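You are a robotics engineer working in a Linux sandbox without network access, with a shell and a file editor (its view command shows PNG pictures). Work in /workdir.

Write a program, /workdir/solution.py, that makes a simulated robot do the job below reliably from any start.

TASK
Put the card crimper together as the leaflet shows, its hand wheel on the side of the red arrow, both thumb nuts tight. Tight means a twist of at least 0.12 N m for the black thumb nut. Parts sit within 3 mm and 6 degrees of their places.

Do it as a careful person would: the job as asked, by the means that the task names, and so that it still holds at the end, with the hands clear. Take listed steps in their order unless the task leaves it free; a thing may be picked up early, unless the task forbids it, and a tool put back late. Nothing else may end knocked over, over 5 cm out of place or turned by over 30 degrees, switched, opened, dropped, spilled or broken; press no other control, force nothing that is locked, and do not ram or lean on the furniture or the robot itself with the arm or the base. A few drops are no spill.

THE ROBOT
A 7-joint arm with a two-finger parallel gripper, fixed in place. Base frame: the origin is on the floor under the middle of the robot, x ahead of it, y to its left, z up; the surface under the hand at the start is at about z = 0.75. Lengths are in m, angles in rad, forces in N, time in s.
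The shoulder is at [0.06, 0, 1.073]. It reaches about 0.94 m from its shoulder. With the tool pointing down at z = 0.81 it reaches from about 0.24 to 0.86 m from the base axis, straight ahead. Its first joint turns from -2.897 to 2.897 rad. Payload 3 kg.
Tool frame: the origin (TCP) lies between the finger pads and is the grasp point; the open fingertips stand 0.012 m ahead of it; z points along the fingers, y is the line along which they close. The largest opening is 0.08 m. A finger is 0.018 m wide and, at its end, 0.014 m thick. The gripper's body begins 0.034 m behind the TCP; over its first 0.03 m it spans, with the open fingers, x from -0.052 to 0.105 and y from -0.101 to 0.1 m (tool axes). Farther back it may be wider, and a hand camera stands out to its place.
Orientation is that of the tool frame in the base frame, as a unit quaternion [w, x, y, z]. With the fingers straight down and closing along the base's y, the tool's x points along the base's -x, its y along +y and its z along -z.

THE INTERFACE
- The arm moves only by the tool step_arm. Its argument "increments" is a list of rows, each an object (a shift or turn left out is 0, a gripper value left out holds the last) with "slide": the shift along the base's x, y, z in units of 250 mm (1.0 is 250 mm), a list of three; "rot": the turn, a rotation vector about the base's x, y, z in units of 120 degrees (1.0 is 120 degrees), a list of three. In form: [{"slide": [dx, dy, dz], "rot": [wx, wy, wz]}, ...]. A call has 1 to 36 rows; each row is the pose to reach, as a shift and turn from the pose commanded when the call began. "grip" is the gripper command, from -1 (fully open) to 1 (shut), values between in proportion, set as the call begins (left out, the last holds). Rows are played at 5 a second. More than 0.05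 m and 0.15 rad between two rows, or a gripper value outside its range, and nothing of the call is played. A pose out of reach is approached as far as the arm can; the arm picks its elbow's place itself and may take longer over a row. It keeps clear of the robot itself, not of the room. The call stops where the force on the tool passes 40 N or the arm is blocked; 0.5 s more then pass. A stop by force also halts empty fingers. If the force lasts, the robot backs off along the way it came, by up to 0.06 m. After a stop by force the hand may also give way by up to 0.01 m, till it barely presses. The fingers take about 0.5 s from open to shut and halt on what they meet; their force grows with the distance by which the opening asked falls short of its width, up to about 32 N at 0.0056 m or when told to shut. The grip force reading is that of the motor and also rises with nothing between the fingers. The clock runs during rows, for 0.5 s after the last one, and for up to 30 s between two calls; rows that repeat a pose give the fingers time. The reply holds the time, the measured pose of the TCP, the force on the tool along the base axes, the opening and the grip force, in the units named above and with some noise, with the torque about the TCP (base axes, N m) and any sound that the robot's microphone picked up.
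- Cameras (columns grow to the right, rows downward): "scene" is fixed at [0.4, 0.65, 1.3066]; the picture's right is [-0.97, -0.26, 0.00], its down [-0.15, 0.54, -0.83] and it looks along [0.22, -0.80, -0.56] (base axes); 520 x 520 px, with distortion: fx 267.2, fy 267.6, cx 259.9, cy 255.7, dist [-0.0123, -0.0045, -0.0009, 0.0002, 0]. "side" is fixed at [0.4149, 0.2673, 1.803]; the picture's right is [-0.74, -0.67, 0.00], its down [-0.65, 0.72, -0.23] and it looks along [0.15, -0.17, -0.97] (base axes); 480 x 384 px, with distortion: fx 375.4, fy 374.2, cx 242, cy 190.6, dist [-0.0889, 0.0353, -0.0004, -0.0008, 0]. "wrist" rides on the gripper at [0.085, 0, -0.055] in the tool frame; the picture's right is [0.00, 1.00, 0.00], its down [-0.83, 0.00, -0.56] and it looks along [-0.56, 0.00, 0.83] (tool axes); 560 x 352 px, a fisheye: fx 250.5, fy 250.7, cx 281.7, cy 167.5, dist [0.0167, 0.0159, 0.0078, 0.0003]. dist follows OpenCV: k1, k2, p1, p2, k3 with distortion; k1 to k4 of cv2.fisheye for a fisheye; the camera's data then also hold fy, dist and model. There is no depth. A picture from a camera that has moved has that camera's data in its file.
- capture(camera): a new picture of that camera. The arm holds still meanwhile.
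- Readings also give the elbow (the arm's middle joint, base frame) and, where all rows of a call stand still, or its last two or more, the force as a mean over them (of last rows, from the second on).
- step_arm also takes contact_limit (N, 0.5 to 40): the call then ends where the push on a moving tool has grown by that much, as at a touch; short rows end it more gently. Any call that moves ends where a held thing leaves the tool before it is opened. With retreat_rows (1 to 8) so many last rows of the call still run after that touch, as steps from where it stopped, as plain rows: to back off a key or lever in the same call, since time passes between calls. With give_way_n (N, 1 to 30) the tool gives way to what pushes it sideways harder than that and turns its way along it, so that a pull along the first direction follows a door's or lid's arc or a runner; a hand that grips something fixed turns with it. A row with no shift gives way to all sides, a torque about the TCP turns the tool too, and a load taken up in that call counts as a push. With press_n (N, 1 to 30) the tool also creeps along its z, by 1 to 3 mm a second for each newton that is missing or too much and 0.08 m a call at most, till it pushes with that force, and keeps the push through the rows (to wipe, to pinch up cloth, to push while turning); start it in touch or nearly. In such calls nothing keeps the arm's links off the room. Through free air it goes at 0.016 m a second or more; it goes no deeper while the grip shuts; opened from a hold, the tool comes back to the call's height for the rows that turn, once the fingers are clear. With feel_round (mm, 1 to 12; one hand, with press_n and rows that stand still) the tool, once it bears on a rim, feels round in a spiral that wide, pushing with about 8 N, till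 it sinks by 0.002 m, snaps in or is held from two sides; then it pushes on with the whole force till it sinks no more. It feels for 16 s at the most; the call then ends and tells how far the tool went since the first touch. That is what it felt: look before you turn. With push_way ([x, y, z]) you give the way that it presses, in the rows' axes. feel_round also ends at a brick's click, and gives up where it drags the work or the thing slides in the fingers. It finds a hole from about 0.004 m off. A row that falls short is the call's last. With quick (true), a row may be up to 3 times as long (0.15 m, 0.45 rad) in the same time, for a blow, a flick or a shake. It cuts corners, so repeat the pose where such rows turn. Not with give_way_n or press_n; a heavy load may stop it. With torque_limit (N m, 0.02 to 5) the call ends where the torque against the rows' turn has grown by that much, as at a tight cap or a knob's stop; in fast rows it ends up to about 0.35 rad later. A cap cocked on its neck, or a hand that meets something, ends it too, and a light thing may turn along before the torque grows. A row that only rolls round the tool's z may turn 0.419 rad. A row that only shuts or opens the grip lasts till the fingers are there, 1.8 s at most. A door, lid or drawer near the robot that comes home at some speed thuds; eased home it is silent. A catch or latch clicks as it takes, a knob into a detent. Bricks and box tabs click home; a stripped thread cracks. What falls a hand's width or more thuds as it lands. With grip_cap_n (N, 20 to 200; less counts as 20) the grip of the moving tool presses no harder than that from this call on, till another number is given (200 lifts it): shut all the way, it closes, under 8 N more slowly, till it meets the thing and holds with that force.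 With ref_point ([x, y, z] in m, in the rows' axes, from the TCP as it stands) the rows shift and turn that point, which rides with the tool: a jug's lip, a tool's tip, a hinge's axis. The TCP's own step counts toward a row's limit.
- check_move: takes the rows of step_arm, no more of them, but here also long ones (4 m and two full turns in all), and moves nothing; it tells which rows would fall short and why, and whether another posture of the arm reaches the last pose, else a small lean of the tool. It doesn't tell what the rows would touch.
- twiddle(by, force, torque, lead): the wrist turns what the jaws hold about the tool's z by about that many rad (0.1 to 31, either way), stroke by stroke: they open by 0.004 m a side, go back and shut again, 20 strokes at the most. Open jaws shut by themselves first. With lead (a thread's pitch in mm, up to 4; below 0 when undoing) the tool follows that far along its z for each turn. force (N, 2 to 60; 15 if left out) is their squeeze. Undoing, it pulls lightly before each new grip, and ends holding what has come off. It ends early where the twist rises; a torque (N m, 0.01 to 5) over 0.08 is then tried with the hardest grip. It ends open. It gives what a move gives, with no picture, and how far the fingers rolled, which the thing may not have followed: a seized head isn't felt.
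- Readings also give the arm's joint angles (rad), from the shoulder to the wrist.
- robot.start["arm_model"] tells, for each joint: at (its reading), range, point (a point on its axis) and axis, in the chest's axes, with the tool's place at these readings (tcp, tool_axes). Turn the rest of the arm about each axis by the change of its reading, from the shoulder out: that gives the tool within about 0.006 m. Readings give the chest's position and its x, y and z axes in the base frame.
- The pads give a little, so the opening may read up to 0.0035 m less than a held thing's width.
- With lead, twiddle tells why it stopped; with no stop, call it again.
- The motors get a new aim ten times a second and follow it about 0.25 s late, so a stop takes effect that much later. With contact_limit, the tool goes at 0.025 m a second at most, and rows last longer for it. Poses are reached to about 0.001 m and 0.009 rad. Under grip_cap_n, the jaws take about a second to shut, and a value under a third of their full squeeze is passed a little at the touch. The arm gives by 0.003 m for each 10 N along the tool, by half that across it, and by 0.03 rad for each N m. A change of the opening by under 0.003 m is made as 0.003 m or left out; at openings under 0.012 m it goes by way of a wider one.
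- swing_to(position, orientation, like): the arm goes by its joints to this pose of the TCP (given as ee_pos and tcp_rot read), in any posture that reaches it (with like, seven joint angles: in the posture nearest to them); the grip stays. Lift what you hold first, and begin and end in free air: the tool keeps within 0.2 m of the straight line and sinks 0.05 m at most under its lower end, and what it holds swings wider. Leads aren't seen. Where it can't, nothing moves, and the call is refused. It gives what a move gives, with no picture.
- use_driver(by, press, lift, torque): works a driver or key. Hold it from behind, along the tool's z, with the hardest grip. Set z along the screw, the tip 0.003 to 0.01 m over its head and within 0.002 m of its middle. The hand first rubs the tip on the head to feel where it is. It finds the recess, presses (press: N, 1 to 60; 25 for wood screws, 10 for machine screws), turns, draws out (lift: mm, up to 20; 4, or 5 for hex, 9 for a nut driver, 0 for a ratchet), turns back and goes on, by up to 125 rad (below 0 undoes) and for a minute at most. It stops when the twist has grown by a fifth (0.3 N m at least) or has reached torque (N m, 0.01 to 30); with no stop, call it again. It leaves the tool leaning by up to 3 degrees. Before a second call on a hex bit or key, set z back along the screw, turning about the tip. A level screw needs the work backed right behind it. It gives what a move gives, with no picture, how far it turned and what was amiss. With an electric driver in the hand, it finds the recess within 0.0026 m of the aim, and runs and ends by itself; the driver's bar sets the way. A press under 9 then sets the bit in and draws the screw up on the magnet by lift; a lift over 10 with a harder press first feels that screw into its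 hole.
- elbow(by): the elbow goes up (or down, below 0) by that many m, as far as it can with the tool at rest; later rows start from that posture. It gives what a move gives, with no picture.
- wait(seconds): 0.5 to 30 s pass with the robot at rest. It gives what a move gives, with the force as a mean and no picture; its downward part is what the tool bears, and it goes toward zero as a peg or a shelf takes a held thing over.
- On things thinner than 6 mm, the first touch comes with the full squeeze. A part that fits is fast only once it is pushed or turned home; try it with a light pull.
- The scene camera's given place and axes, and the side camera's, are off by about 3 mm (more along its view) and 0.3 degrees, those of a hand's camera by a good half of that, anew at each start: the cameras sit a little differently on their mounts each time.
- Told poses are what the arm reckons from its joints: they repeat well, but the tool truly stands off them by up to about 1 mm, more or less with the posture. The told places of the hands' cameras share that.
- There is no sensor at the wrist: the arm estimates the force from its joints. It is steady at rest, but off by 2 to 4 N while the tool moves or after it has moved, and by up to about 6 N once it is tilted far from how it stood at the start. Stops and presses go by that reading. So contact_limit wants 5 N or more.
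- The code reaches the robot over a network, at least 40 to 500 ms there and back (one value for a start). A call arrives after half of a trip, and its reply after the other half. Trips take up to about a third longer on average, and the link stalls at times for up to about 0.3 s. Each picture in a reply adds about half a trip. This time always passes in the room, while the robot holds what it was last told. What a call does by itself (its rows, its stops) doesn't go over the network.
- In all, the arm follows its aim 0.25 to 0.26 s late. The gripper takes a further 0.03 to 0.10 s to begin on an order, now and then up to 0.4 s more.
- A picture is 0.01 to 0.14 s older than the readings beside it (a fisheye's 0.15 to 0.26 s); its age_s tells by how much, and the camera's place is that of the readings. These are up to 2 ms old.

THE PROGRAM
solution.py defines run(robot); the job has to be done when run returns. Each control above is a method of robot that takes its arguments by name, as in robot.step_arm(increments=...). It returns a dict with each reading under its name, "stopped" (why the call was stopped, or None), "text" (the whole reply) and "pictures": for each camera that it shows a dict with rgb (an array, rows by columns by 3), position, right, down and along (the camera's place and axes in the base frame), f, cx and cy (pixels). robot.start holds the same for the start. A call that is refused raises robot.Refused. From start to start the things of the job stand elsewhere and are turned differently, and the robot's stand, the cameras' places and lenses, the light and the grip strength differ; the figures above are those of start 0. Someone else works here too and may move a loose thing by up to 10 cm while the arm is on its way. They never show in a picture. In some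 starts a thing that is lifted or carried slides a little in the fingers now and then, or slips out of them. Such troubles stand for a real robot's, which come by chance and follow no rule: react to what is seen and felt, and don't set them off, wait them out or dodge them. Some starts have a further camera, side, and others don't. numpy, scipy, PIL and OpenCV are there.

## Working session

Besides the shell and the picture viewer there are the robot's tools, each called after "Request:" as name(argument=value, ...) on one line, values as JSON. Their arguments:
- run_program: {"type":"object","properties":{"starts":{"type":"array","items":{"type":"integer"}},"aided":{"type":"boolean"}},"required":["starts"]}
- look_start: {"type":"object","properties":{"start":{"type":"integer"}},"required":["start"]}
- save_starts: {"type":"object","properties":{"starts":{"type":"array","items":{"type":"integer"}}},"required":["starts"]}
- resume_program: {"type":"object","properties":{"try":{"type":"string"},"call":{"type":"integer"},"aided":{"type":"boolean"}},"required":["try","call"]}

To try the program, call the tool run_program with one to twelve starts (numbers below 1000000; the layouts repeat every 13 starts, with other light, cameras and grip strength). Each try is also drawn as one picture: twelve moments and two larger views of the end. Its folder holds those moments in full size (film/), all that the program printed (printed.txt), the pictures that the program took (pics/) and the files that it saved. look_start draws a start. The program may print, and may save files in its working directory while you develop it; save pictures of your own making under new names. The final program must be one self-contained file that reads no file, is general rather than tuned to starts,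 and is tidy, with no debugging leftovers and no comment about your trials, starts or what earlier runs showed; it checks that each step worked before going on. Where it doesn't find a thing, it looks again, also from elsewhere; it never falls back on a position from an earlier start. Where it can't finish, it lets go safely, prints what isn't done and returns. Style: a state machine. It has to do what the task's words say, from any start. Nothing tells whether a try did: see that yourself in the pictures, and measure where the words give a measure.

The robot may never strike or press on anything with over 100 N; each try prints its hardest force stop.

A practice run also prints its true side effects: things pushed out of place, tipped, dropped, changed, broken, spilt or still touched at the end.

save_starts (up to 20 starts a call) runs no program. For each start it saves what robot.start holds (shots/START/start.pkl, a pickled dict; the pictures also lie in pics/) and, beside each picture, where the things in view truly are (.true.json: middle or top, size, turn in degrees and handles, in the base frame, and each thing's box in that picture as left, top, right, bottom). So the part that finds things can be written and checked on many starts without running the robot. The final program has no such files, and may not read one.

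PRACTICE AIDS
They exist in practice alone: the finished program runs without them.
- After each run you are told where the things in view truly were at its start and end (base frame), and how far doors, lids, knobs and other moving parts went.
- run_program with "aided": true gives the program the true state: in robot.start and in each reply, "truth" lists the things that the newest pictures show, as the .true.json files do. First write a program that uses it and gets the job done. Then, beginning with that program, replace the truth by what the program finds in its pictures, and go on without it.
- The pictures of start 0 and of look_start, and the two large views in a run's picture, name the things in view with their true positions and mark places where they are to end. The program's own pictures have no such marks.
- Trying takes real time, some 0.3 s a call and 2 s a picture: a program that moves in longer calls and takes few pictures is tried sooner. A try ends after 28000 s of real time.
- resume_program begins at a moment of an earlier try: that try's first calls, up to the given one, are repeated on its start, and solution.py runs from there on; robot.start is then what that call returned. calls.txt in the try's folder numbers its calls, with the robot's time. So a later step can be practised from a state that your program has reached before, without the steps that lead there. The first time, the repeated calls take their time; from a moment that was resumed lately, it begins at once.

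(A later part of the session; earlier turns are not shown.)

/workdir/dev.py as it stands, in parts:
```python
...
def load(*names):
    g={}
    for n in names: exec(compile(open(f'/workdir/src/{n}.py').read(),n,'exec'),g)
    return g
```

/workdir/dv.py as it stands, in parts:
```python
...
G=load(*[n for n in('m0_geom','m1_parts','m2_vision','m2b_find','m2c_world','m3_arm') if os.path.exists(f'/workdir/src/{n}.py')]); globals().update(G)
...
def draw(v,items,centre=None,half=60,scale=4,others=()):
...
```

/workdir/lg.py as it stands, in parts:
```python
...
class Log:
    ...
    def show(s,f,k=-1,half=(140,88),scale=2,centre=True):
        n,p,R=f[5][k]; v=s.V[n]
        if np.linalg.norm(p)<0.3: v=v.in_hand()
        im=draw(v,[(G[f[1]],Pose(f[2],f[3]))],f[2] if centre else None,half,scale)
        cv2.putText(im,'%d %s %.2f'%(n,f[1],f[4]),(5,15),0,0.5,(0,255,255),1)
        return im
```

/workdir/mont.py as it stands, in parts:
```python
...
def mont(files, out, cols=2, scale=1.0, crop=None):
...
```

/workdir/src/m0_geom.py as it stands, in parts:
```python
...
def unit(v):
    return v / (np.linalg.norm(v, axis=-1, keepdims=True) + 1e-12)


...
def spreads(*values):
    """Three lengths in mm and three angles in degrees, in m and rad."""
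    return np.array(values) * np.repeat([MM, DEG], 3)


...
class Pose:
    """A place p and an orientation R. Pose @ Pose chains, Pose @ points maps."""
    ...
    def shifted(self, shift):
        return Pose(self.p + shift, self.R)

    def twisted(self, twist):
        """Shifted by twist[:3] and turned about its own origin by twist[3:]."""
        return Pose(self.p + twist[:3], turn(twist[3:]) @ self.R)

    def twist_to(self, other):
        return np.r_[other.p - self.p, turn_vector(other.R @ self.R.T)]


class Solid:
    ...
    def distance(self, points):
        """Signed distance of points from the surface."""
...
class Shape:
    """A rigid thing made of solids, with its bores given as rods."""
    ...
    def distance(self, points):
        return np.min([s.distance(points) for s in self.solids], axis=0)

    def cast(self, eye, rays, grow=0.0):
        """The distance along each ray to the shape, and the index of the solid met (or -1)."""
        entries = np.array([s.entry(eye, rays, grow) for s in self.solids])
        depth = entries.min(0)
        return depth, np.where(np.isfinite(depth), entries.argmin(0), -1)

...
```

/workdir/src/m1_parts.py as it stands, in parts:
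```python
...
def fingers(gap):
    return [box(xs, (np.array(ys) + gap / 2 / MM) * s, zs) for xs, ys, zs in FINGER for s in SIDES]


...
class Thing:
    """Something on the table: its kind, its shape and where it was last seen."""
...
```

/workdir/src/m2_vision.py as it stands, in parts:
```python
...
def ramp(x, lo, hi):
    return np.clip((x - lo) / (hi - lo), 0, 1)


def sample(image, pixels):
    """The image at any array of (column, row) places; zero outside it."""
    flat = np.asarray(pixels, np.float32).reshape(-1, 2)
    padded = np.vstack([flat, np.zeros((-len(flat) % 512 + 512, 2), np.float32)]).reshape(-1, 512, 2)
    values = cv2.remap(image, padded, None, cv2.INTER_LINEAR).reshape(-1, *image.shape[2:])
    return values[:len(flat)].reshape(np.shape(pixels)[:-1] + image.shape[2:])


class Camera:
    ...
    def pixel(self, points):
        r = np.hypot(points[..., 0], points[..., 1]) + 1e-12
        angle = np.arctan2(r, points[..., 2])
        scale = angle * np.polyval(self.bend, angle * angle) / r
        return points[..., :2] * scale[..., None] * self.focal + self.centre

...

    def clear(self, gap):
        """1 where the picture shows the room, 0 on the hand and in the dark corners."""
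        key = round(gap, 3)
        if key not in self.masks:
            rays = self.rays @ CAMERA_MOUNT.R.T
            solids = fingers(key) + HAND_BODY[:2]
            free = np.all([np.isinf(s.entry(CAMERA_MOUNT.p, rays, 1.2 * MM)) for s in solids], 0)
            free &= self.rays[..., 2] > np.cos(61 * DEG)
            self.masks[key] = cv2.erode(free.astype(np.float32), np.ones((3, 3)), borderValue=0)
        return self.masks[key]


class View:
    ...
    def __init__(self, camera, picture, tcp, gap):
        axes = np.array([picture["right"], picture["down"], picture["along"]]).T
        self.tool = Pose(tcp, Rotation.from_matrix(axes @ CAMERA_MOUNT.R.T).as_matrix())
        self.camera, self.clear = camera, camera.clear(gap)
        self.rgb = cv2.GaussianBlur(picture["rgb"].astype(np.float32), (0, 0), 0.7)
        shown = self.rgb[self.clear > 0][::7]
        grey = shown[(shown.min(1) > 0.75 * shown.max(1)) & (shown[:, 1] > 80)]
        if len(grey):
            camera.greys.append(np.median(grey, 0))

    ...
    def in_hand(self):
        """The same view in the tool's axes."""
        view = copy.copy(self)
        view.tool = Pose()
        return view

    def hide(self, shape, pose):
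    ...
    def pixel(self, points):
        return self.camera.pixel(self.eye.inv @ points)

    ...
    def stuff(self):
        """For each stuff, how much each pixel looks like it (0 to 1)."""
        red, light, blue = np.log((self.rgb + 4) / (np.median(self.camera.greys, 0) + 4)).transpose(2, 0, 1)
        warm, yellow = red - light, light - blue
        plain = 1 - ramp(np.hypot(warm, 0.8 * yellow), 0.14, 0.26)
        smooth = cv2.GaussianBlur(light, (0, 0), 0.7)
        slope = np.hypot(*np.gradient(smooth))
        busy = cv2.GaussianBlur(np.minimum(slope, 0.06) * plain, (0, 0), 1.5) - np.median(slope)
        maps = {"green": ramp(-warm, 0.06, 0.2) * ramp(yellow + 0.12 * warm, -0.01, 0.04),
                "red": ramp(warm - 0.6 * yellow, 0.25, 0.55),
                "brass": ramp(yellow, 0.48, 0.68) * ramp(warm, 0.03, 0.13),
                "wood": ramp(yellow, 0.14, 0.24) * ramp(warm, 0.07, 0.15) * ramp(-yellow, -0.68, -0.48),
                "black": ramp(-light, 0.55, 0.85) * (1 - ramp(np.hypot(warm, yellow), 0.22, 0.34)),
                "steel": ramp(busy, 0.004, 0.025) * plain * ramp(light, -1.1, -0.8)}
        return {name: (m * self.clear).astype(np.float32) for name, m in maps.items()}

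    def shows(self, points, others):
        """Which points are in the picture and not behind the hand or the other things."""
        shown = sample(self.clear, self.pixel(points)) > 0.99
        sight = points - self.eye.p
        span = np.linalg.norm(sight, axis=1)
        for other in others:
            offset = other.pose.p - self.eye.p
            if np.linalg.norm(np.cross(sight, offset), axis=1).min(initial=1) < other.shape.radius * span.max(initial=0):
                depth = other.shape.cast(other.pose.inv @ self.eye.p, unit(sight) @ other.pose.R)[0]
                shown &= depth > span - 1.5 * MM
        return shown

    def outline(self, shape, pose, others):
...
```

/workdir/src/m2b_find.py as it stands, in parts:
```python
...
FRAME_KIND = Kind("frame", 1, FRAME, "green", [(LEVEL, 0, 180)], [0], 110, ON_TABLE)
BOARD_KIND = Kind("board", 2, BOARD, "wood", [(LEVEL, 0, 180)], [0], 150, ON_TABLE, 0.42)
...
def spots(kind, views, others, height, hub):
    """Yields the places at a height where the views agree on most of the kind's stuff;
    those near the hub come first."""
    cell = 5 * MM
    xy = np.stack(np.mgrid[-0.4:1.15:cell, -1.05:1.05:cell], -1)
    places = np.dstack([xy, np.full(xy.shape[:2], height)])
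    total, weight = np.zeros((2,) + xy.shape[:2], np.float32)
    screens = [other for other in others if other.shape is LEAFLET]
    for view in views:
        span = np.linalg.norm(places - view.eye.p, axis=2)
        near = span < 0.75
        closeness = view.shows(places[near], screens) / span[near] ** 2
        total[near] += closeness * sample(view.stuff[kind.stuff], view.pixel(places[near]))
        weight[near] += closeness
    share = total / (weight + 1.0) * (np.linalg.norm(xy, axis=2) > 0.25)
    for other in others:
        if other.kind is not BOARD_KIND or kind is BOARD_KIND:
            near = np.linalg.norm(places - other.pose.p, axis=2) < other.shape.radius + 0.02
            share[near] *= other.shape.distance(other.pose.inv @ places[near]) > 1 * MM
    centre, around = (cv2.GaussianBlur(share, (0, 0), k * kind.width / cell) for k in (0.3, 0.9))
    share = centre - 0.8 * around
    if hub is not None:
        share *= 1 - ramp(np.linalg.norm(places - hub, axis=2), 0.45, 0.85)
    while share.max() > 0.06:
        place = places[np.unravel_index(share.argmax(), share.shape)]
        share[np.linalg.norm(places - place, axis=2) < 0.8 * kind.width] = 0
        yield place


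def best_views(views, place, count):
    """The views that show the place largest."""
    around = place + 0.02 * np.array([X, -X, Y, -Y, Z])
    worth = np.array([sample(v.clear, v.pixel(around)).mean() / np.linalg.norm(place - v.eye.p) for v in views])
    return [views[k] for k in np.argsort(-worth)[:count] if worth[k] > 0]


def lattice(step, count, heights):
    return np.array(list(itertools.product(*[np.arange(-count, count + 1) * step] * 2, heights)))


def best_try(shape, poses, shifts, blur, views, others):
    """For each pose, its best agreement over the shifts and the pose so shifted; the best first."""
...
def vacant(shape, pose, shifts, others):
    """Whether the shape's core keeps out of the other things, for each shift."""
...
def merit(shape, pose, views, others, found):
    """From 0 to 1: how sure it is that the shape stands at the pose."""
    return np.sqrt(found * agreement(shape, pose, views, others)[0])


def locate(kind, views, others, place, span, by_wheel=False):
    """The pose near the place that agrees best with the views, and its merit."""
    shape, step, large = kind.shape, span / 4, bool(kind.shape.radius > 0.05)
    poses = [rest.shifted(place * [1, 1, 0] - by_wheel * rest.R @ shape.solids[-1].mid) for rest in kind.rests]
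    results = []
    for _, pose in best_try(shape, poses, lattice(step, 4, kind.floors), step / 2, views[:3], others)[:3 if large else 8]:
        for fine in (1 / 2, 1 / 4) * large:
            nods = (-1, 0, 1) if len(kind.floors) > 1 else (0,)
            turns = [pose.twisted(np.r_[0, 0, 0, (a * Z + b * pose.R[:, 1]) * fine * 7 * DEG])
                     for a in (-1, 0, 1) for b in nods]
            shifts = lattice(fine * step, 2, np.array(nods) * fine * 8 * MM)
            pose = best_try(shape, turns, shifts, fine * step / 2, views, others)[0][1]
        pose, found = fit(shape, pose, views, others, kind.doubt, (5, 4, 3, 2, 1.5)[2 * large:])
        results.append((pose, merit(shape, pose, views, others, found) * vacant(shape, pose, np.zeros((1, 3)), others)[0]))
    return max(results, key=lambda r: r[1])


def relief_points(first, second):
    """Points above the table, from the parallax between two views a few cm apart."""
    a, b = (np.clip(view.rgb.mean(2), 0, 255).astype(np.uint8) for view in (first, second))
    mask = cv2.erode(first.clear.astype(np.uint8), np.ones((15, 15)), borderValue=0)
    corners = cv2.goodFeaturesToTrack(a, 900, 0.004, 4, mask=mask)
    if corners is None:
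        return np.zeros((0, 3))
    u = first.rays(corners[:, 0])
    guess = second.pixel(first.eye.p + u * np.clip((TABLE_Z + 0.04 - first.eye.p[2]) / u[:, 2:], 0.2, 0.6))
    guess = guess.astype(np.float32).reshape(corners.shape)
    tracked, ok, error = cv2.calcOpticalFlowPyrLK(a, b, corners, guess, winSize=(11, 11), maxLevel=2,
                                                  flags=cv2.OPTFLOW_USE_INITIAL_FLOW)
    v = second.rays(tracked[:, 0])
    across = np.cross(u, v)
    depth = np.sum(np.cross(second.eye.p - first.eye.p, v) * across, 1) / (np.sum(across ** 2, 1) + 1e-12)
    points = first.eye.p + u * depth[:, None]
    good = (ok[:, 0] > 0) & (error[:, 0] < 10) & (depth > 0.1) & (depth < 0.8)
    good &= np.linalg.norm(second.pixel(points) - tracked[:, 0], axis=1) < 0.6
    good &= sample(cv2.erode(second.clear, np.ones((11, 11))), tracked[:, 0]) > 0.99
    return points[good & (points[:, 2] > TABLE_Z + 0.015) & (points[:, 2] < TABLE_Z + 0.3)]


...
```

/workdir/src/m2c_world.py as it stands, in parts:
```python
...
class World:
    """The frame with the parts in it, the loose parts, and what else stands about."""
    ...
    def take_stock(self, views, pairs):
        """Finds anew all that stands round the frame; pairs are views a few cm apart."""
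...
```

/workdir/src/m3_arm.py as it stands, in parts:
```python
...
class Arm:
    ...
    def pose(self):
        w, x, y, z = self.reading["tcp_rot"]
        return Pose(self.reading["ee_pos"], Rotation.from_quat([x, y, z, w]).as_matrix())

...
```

View /workdir/v/a.png

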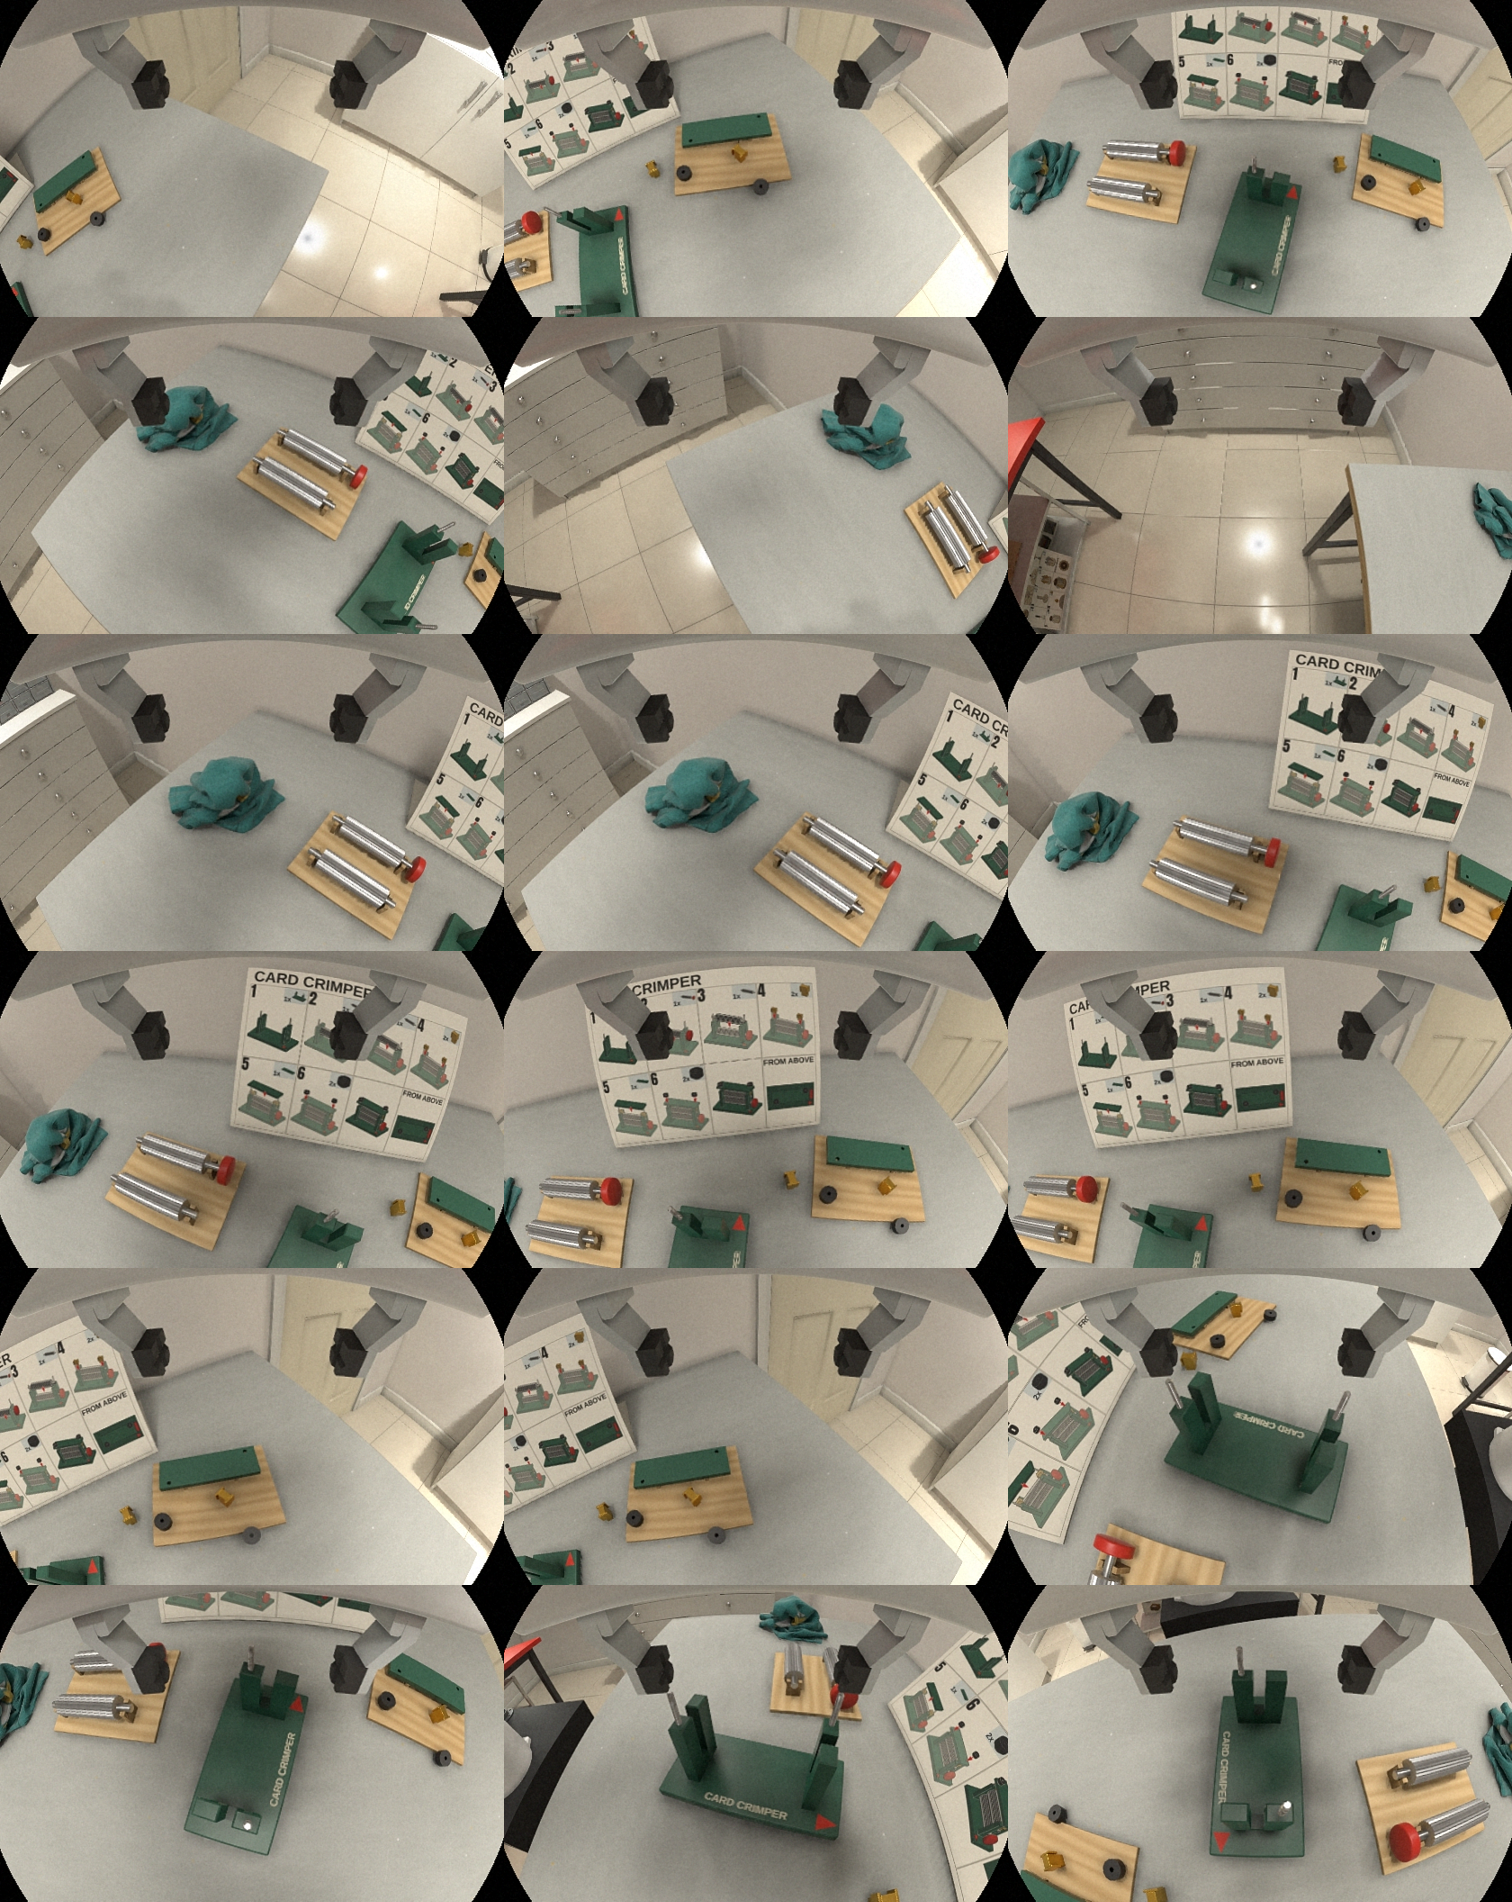

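```bash
cd /workdir && cat > t12.py <<'E'
from lg import *
L=Log('012_start6')
F=[f for f in L.fits if np.linalg.norm(f[5][0][1])<0.3]
print([(f[0],f[1]) for f in F])
ims=[L.show(f,-1,(64,48),5) for f in F if f[1] in('BLOCK','NUT')]
mont(ims,'v/a.png',3,1)
E
OMP_NUM_THREADS=1 python3 t12.py
```

```text
[(54, 'WHEEL_ROLLER'), (57, 'WHEEL_ROLLER'), (82, 'PLAIN_ROLLER'), (85, 'PLAIN_ROLLER'), (109, 'BLOCK'), (112, 'BLOCK'), (135, 'BLOCK'), (138, 'BLOCK'), (159, 'BRIDGE'), (162, 'BRIDGE'), (186, 'NUT'), (189, 'NUT')]
```

View /workdir/v/a.png

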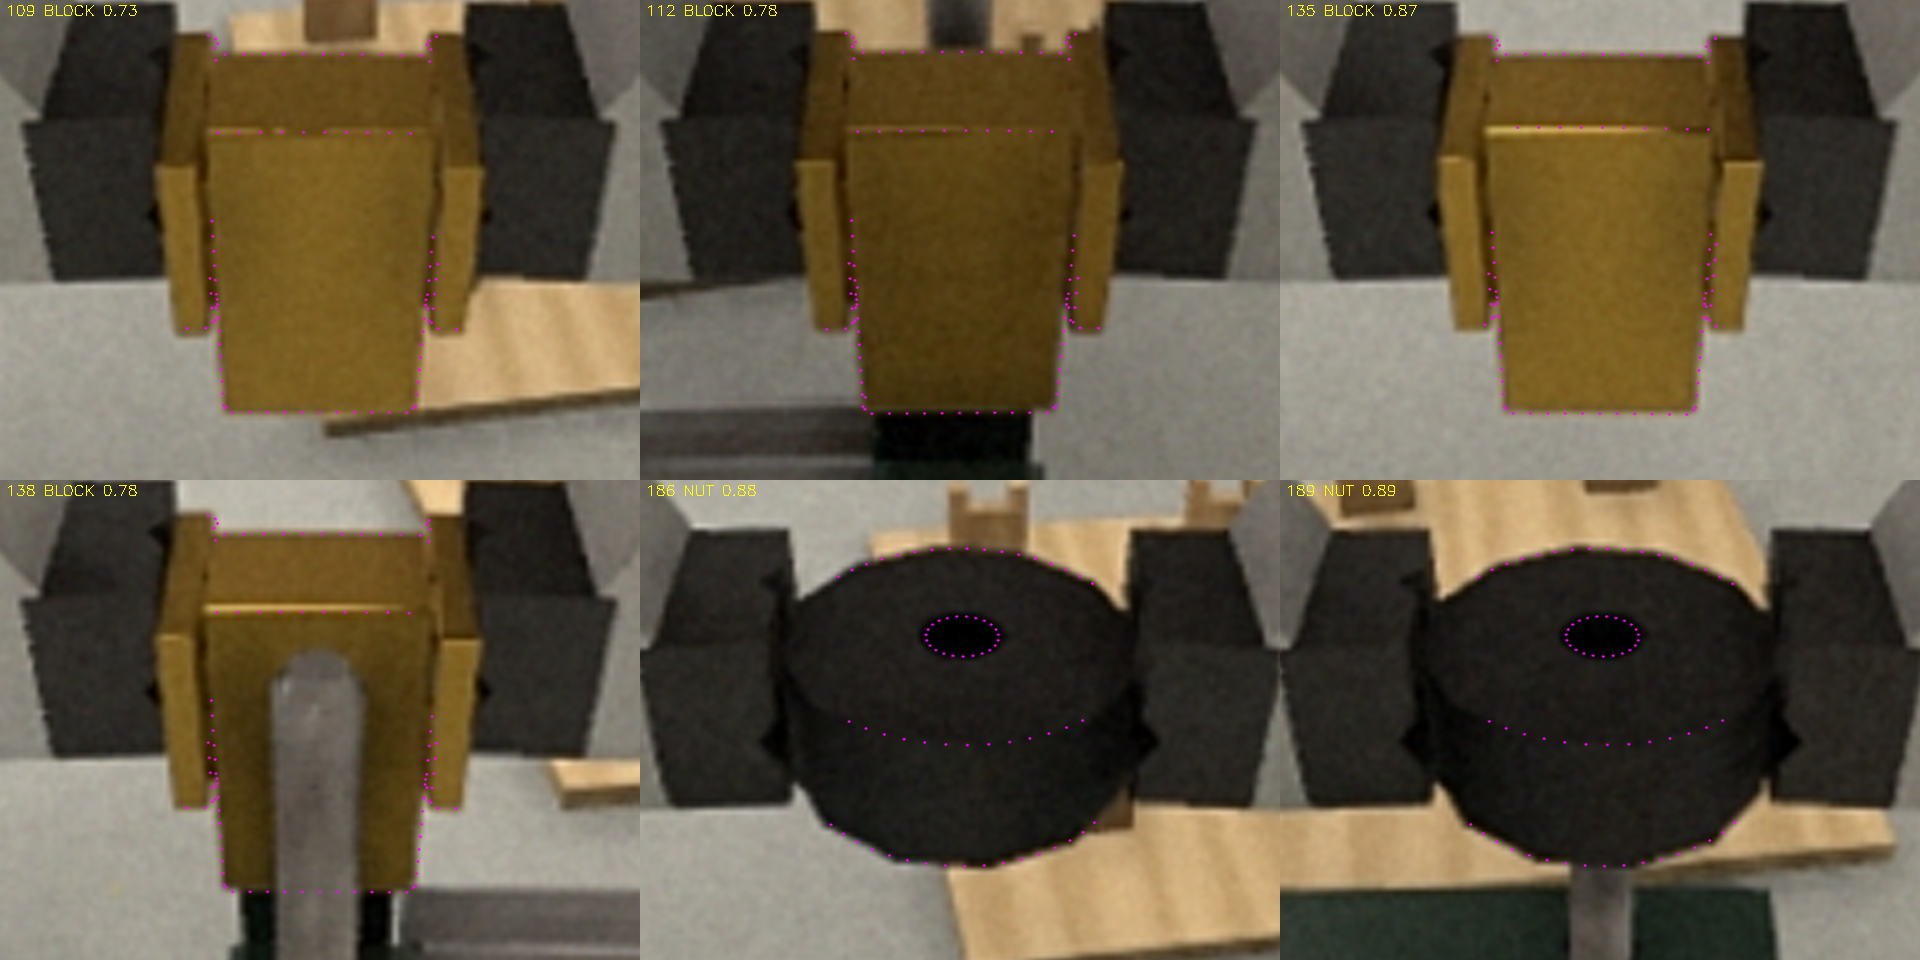

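```bash
cd /workdir && cat > t12.py <<'E'
from lg import *
L=Log('012_start6')
g=np.median(L.cam.greys,0); print(g)
for n in (3,5,7,23,25,27,29,31,33,37):
    v=L.V[n]
    out=[]
    for p in ([0.574+0.007,-0.312,0.768],[0.662+.007,-0.204,0.775],[0.55,-0.312,0.75],[0.57,0.07,0.75]):
        px=v.pixel(np.array([p]))
        out.append(np.log((sample(v.rgb,px)[0]+4)/(g+4)).round(2))
    print(n,*out)
E
OMP_NUM_THREADS=1 python3 t12.py; cat t7.py | head -50; ls shots | head -30; python3 -c "
import json;print(json.load(open('/workdir/shots/6/pics/000_scene.true.json')))" 2>&1 | head -30
```

```text
[156.552 152.741 140.086]
3 [-0.79 -0.81 -0.8 ] [-1.03 -1.06 -1.07] [-0.04 -0.04 -0.02] [-3.69 -3.67 -3.58]
5 [-0.93 -0.96 -0.95] [-0.97 -1.04 -1.01] [-0.2  -0.2  -0.19] [-0.77 -0.37 -0.49]
7 [-0.53 -0.55 -0.55] [-0.97 -0.98 -1.  ] [0.12 0.13 0.14] [-0.24 -0.23 -0.22]
23 [-0.41 -0.41 -0.4 ] [-1.1  -1.12 -1.13] [0.08 0.09 0.11] [-3.69 -3.67 -3.58]
25 [-0.43 -0.43 -0.4 ] [-1.07 -1.13 -1.12] [0.11 0.12 0.13] [-3.69 -3.67 -3.58]
27 [-0.66 -0.67 -0.64] [-0.91 -0.92 -0.9 ] [-0.07 -0.08 -0.07] [-3.69 -3.67 -3.58]
29 [-0.7  -0.7  -0.69] [-1.   -1.04 -1.03] [-0.17 -0.17 -0.15] [-3.69 -3.67 -3.58]
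31 [-0.68 -0.71 -0.72] [-0.98 -1.04 -1.05] [0.08 0.09 0.1 ] [-0.4  -0.4  -0.39]
33 [-0.64 -0.67 -0.66] [-1.02 -1.07 -1.06] [0.09 0.09 0.11] [-0.4  -0.39 -0.38]
37 [-0.53 -0.54 -0.51] [-0.93 -0.94 -0.92] [0.12 0.12 0.14] [-0.26 -0.27 -0.25]
from dv import *
import sys
NAME={WHEEL_KIND:'hand wheel roller',PLAIN_KIND:'plain roller',BRIDGE_KIND:'crimper bridge',BLOCK_KIND:'brass pressure block',NUT_KIND:'black thumb nut'}
for s in map(int,sys.argv[1:]):
    cam,V=getviews(s); 
    t=truths(V,'crimper frame')[0]; F=Pose(t['centre'][:2]+[0.75],turn(Z*t['yaw']*DEG))
    F,f=fit(FRAME,F,[v for v in V if v.tag=='frame'],[],FRAME_KIND.doubt*[1,1,0.05,0.3,0.3,1],(5,3,2,1.5,1.5),cam)
    print('start',s,'frame',round(f,2),(F.p-(t['centre'][:2]+[0.75]))*1000,'mount',CAMERA_MOUNT.twist_to(cam.mount)*1000)
    things=[Thing(FRAME_KIND,FRAME,F)]; out=[]
    for kind,n in NAME.items():
        vs=[v for v in V if v.tag==n]
        for k in range(0,len(vs)-1,2):
            v=vs[k:k+2]; T=[t for t in v[1].truth if t['name']==n]
            if not T: print('  none',n); continue
            t=min(T,key=lambda t:np.linalg.norm(v[0].pixel(np.array(t['centre']))-cam.centre))
            t0=time.time()
            pose,m=locate(kind,v,things,np.array(t['centre'])+[0.003,-0.004,0],0.012 if kind.count==2 else 0.024)
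            c=pose@(X*0.011*(kind is WHEEL_KIND))
            tilt=angle_between(pose.R[:,2],Z)/DEG if kind.count==2 or kind is BRIDGE_KIND else np.arcsin(pose.R[2,0])/DEG
            print('  %-18s %.1fs m%.2f'%(kind.name,time.time()-t0,m),((c-t['centre'])*1000).round(1),'tilt %.1f/%s yaw %.1f/%s'%(tilt,t['tilt'],heading(pose.R[:,0])/DEG,t['yaw']))
            out.append((kind.name,pose.p,pose.R,[V.index(x) for x in v],m))
    pickle.dump((cam.mount.p,cam.mount.R,F.p,F.R,out),open(f'v/fit{s}.pkl','wb'))
0
1
10
11
12
2
3
4
5
6
7
8
9
{'time_s': 0.0, 'things': [{'name': 'crimper frame', 'centre': [0.57, 0.005, 0.82], 'size': [0.22, 0.11, 0.141], 'yaw': -15.0, 'tilt': 0, 'foot_top_z': [0.75, 0.891], 'box': [217, 296, 274, 363]}, {'name': 'hand wheel roller', 'centre': [0.725, 0.233, 0.785], 'size': [0.19, 0.048, 0.048], 'yaw': -96.0, 'tilt': 0, 'foot_top_z': [0.761, 0.809], 'box': [132, 323, 190, 360]}, {'name': 'plain roller', 'centre': [0.642, 0.252, 0.785], 'size': [0.168, 0.036, 0.036], 'yaw': -96.0, 'tilt': 0, 'foot_top_z': [0.767, 0.803], 'box': [143, 344, 196, 378]}, {'name': 'brass pressure block', 'centre': [0.701, -0.151, 0.765], 'size': [0.023, 0.019, 0.03], 'yaw': 1.0, 'tilt': 0, 'foot_top_z': [0.75, 0.78], 'box': [244, 293, 251, 302]}, {'name': 'brass pressure block', 'centre': [0.645, -0.309, 0.773], 'size': [0.023, 0.019, 0.03], 'yaw': 18.0, 'tilt': 0, 'foot_top_z': [0.758, 0.788], 'box': [279, 282, 285, 289]}, {'name': 'crimper bridge', 'centre': [0.712, -0.312, 0.771], 'size': [0.176, 0.056, 0.01], 'yaw': -111.0, 'tilt': 0, 'foot_top_z': [0.766, 0.776], 'box': [251, 272, 290, 289]}, {'name': 'black thumb nut', 'centre': [0.662, -0.203, 0.766], 'size': [0.028, 0.028, 0.017], 'yaw': -111.0, 'tilt': 0, 'foot_top_z': [0.758, 0.775], 'box': [260, 292, 267, 299]},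 {'name': 'black thumb nut', 'centre': [0.574, -0.312, 0.76], 'size': [0.028, 0.028, 0.017], 'yaw': 139.0, 'tilt': 11, 'foot_top_z': [0.748, 0.772], 'box': [292, 290, 299, 297]}]}
```

```bash
cd /workdir && cp -r src src_v1 && python3 - <<'E'
import re
def sub(f,a,b,n=1):
    s=open(f).read(); assert s.count(a)>=1,(f,a); open(f,'w').write(s.replace(a,b) if n==0 else s.replace(a,b,n))
f='src/m2_vision.py'
sub(f,'''    def clear(self, gap):
        """1 where the picture shows the room, 0 on the hand and in the dark corners."""
        key = round(gap, 3)
        if key not in self.masks:
            rays = self.rays @ CAMERA_MOUNT.R.T
            solids = fingers(key) + HAND_BODY[:2]
''','''    def clear(self, gap=None):
        """1 where the picture shows the room; 0 in the dark corners, on the hand's body
        and, if their gap is given, on the fingers."""
        key = gap and round(gap, 3)
        if key not in self.masks:
            rays = self.rays @ CAMERA_MOUNT.R.T
            solids = HAND_BODY[:2] + ([] if key is None else fingers(key))
''')
sub(f,'''        """The same view in the tool's axes."""
        view = copy.copy(self)
        view.tool = Pose()
        return view
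''','''        """The same view in the tool's axes, with what lies in front of the fingers."""
        view = copy.copy(self)
        view.tool, view.clear = Pose(), self.camera.clear()
        vars(view).pop("stuff", None)
        return view
''')
sub(f,'''        smooth = cv2.GaussianBlur(light, (0, 0), 0.7)
        slope = np.hypot(*np.gradient(smooth))
''','''        shade = cv2.blur(np.clip(light, -0.45, 0.15), (61, 61)) - light
        slope = np.hypot(*np.gradient(cv2.GaussianBlur(light, (0, 0), 0.7)))
''')
sub(f,'ramp(-light, 0.55, 0.85) * (1 -','ramp(shade, 0.3, 0.55) * (1 -')
sub(f,'''        span = np.linalg.norm(sight, axis=1)
        for other in others:
            offset = other.pose.p - self.eye.p
            if np.linalg.norm(np.cross(sight, offset), axis=1).min(initial=1) < other.shape.radius * span.max(initial=0):
                depth = other.shape.cast(other.pose.inv @ self.eye.p, unit(sight) @ other.pose.R)[0]
                shown &= depth > span - 1.5 * MM
        return shown
''','''        span, rays = np.linalg.norm(sight, axis=1), unit(sight)
        for other in others:
            eye, offset = other.pose.inv @ self.eye.p, other.pose.p - self.eye.p
            near = shown & (offset @ offset - (rays @ offset) ** 2 < other.shape.radius ** 2)
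            if near.any():
                shown[near] = other.shape.cast(eye, rays[near] @ other.pose.R)[0] > span[near] - 1.5 * MM
        return shown
''')
sub(f,'''        self.camera, self.clear = camera, camera.clear(gap)
''','''        self.camera, self.clear = camera, camera.clear(gap)
''')
f='src/m2b_find.py'
sub(f,'''    screens = [other for other in others if other.shape is LEAFLET]
''','')
sub(f,'view.shows(places[near], screens)','view.shows(places[near], others)')
sub(f,'''    share = total / (weight + 1.0) * (np.linalg.norm(xy, axis=2) > 0.25)
    for other in others:
        if other.kind is not BOARD_KIND or kind is BOARD_KIND:
            near = np.linalg.norm(places - other.pose.p, axis=2) < other.shape.radius + 0.02
            share[near] *= other.shape.distance(other.pose.inv @ places[near]) > 1 * MM
    centre, around = (cv2.GaussianBlur(share, (0, 0), k * kind.width / cell) for k in (0.3, 0.9))
    share = centre - 0.8 * around
''','''    centre, around = (cv2.GaussianBlur(total / (weight + 1), (0, 0), k * kind.width / cell) for k in (0.3, 0.9))
    share = (centre - 1.25 * around) * (np.linalg.norm(xy, axis=2) > 0.28)
''')
sub(f,'''    return [views[k] for k in np.argsort(-worth)[:count] if worth[k] > 0]''','''    return [views[k] for k in np.argsort(-worth)[:count] if worth[k] >= 0.2 * worth.max()]''')
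E
cat > t13.py <<'E'
from lg import *
import sys
L=Log(sys.argv[1]); ns=[n for n in sorted(L.V) if n<38]; V=[L.V[n] for n in ns]
f=[f for f in L.fits if f[1]=='FRAME' and f[0]<38][-1]
W=World(); W.frame=Thing(FRAME_KIND,FRAME,Pose(f[2],f[3]))
t0=time.time()
W.take_stock(V,[V[k:k+2] for k in range(6,14,2)])
print(time.time()-t0, W.leaflet.pose.p, len(W.clutter))
E
OMP_NUM_THREADS=1 python3 t13.py 012_start6
```

```text
    board 0.59 [ 0.675 -0.299  0.75 ]
    board 0.51 [0.684 0.238 0.75 ]
    bridge 0.62 [ 0.721 -0.298  0.765]
    bridge 0.53 [ 0.702 -0.341  0.769]
    bridge 0.82 [ 0.712 -0.313  0.77 ]
    hand wheel roller 0.76 [0.726 0.244 0.784]
    plain roller 0.81 [0.643 0.252 0.783]
    brass block 0.81 [ 0.645 -0.309  0.772]
    brass block 0.54 [ 0.701 -0.152  0.765]
    thumb nut 0.85 [ 0.662 -0.204  0.765]
    thumb nut 0.86 [ 0.574 -0.312  0.759]
   fittings [0.15 0.16 0.19 0.7 ]
   fittings [0.07 1.59 0.15 0.14]
19.82054615020752 [ 0.803 -0.04   0.75 ] 37
```

```bash
cd /workdir && python3 - <<'E'
def sub(f,a,b,n=1):
    s=open(f).read(); assert s.count(a)>=1,(f,a); open(f,'w').write(s.replace(a,b) if n==0 else s.replace(a,b,n))
f='src/m2b_find.py'
s=open(f).read()
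i=s.index('def locate(');j=s.index('def relief_points')
s=s[:i]+'''def settle(kind, pose, views, others, reaches=(5, 4, 3, 2, 1.5)):
    """The pose fitted to the views, and its merit."""
    pose, found = fit(kind.shape, pose, views, others, kind.doubt, reaches)
    return pose, merit(kind.shape, pose, views, others, found) * vacant(kind.shape, pose, np.zeros((1, 3)), others)[0]


def locate(kind, views, others, place, span, by_wheel=False):
    """The pose near the place that agrees best with the views, and its merit."""
    shape, step = kind.shape, span / 4
    poses = [rest.shifted(place * [1, 1, 0] - by_wheel * rest.R @ shape.solids[-1].mid) for rest in kind.rests]
    tries = best_try(shape, poses, lattice(step, 4, kind.floors), step / 2, views[:3], others)
    if shape.radius < 0.05:
        return max((settle(kind, pose, views, others) for _, pose in tries[:8]), key=lambda r: r[1])
    results = []
    nods = np.array((-1, 0, 1) if len(kind.floors) > 1 else (0,))
    for _, pose in tries[:3]:
        for fine in (1 / 2, 1 / 4):
            lengthwise = np.outer(np.arange(-12, 13) * fine * 7 * MM, pose.R[:, 0])
            pose = best_try(shape, [pose], lengthwise, fine * step, views, others)[0][1]
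            turns = [pose.twisted(np.r_[0, 0, 0, (a * Z + b * pose.R[:, 1]) * fine * 7 * DEG])
                     for a in (-1, 0, 1) for b in nods]
            shifts = lattice(fine * step, 2, nods * fine * 8 * MM)
            pose = best_try(shape, turns, shifts, fine * step / 2, views, others)[0][1]
        results.append(settle(kind, pose, views, others, (3, 2, 1.5)))
    return max(results, key=lambda r: r[1])


'''+s[j:]
open(f,'w').write(s)
E
OMP_NUM_THREADS=1 python3 t13.py 012_start6
cat > t12.py <<'E'
from lg import *
L=Log('012_start6')
F=[f for f in L.fits if np.linalg.norm(f[5][0][1])<0.3]
ims=[]
for f in F:
    vs=[L.V[x[0]].in_hand() for x in f[5]]; shape=G[f[1]]; p0=Pose(f[2],f[3])
    gap=L.R[max(k for k in L.R if k<f[0])]['finger_gap']
    fing=[Thing(None,Shape(fingers(gap+0.002)),Pose())]
    out=[]
    for doubt in (spreads(4,.7,.8,1,6,1),spreads(4,.7,4,1,6,1)):
      for sh in ([0,0,0],[-.002,0,.002]):
        p,fo=fit(shape,p0.shifted(sh),vs,fing,doubt,(6,4,3,2,1.5))
        out.append(p0.twist_to(p)[[0,2,4]]*1000)
    print(f[0],f[1],round(fo,2),round(merit(shape,p,vs,fing,fo),2),*[o.round(1) for o in out])
    if f[1] in('BLOCK','NUT'): ims.append(draw(vs[-1],[(shape,p)],p.p,(64,48),5,fing))
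mont(ims,'v/a.png',3,1)
E
OMP_NUM_THREADS=1 python3 t12.py
```

```text
    board 0.58 [ 0.675 -0.299  0.75 ]
    board 0.51 [0.684 0.238 0.75 ]
    bridge 0.82 [ 0.712 -0.313  0.77 ]
    hand wheel roller 0.77 [0.726 0.244 0.784]
    plain roller 0.81 [0.643 0.252 0.783]
    brass block 0.81 [ 0.645 -0.309  0.772]
    brass block 0.54 [ 0.701 -0.152  0.765]
    thumb nut 0.85 [ 0.662 -0.204  0.765]
    thumb nut 0.86 [ 0.574 -0.312  0.759]
   fittings [0.15 0.16 0.18 0.7 ]
   fittings [0.07 1.58 0.15 0.14]
13.97560739517212 [ 0.803 -0.04   0.75 ] 37
54 WHEEL_ROLLER 0.67 0.61 [-0.  -0.  -0.4] [-0.1  0.  -1.6] [ 0.  -0.  -0.3] [-0.2 -0.1 -3.6]
57 WHEEL_ROLLER 0.62 0.57 [0.  0.1 0.6] [-0.4  0.3  0.1] [0.  0.1 0.9] [-0.3  0.1 -1. ]
82 PLAIN_ROLLER 0.62 0.62 [-0.  -0.1 -1. ] [-0.  -0.1 -0.5] [-0.  -0.1 -1.2] [-0.  -0.1 -0.9]
85 PLAIN_ROLLER 0.63 0.64 [-0.  -0.1 -0.3] [-0.3  0.   2.6] [-0.  -0.1 -0.4] [-0.3 -0.   1.5]
109 BLOCK 0.88 0.82 [  1.1  -0.9 -33.8] [  1.   -0.7 -32.5] [  1.2  -0.9 -34.4] [  1.2  -0.9 -34.3]
112 BLOCK 0.85 0.79 [  0.6  -0.5 -15.1] [  0.3  -0.2 -12.3] [  0.7  -0.6 -15.4] [  0.7  -0.6 -15.3]
135 BLOCK 0.86 0.79 [  0.9  -0.6 -38.4] [  0.8  -0.5 -38. ] [  1.   -0.7 -35.8] [  1.   -0.7 -38.2]
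138 BLOCK 0.86 0.75 [ 0.5 -0.4 -4.6] [ 0.2 -0.2 -1.1] [ 0.5 -0.4 -4.7] [ 0.5 -0.4 -5.1]
159 BRIDGE 0.84 0.67 [0.  0.  0.4] [-0.   0.1  0.9] [0.  0.  0.5] [-0.   0.   0.4]
162 BRIDGE 0.81 0.69 [0.  0.  0.4] [-0.2  0.1  1.2] [-0.   0.   0.4] [-0.2  0.   0.5]
186 NUT 0.82 0.76 [ 0.2 -0.1 -0.3] [-0.2  0.2 -6. ] [ 0.3 -0.1  0.9] [ 0.2 -0.1  0.4]
189 NUT 0.83 0.71 [ 0. -0. -2.] [ -0.6   0.4 -12.6] [ 0.1 -0.  -0.7] [-0.   0.  -2.6]
```

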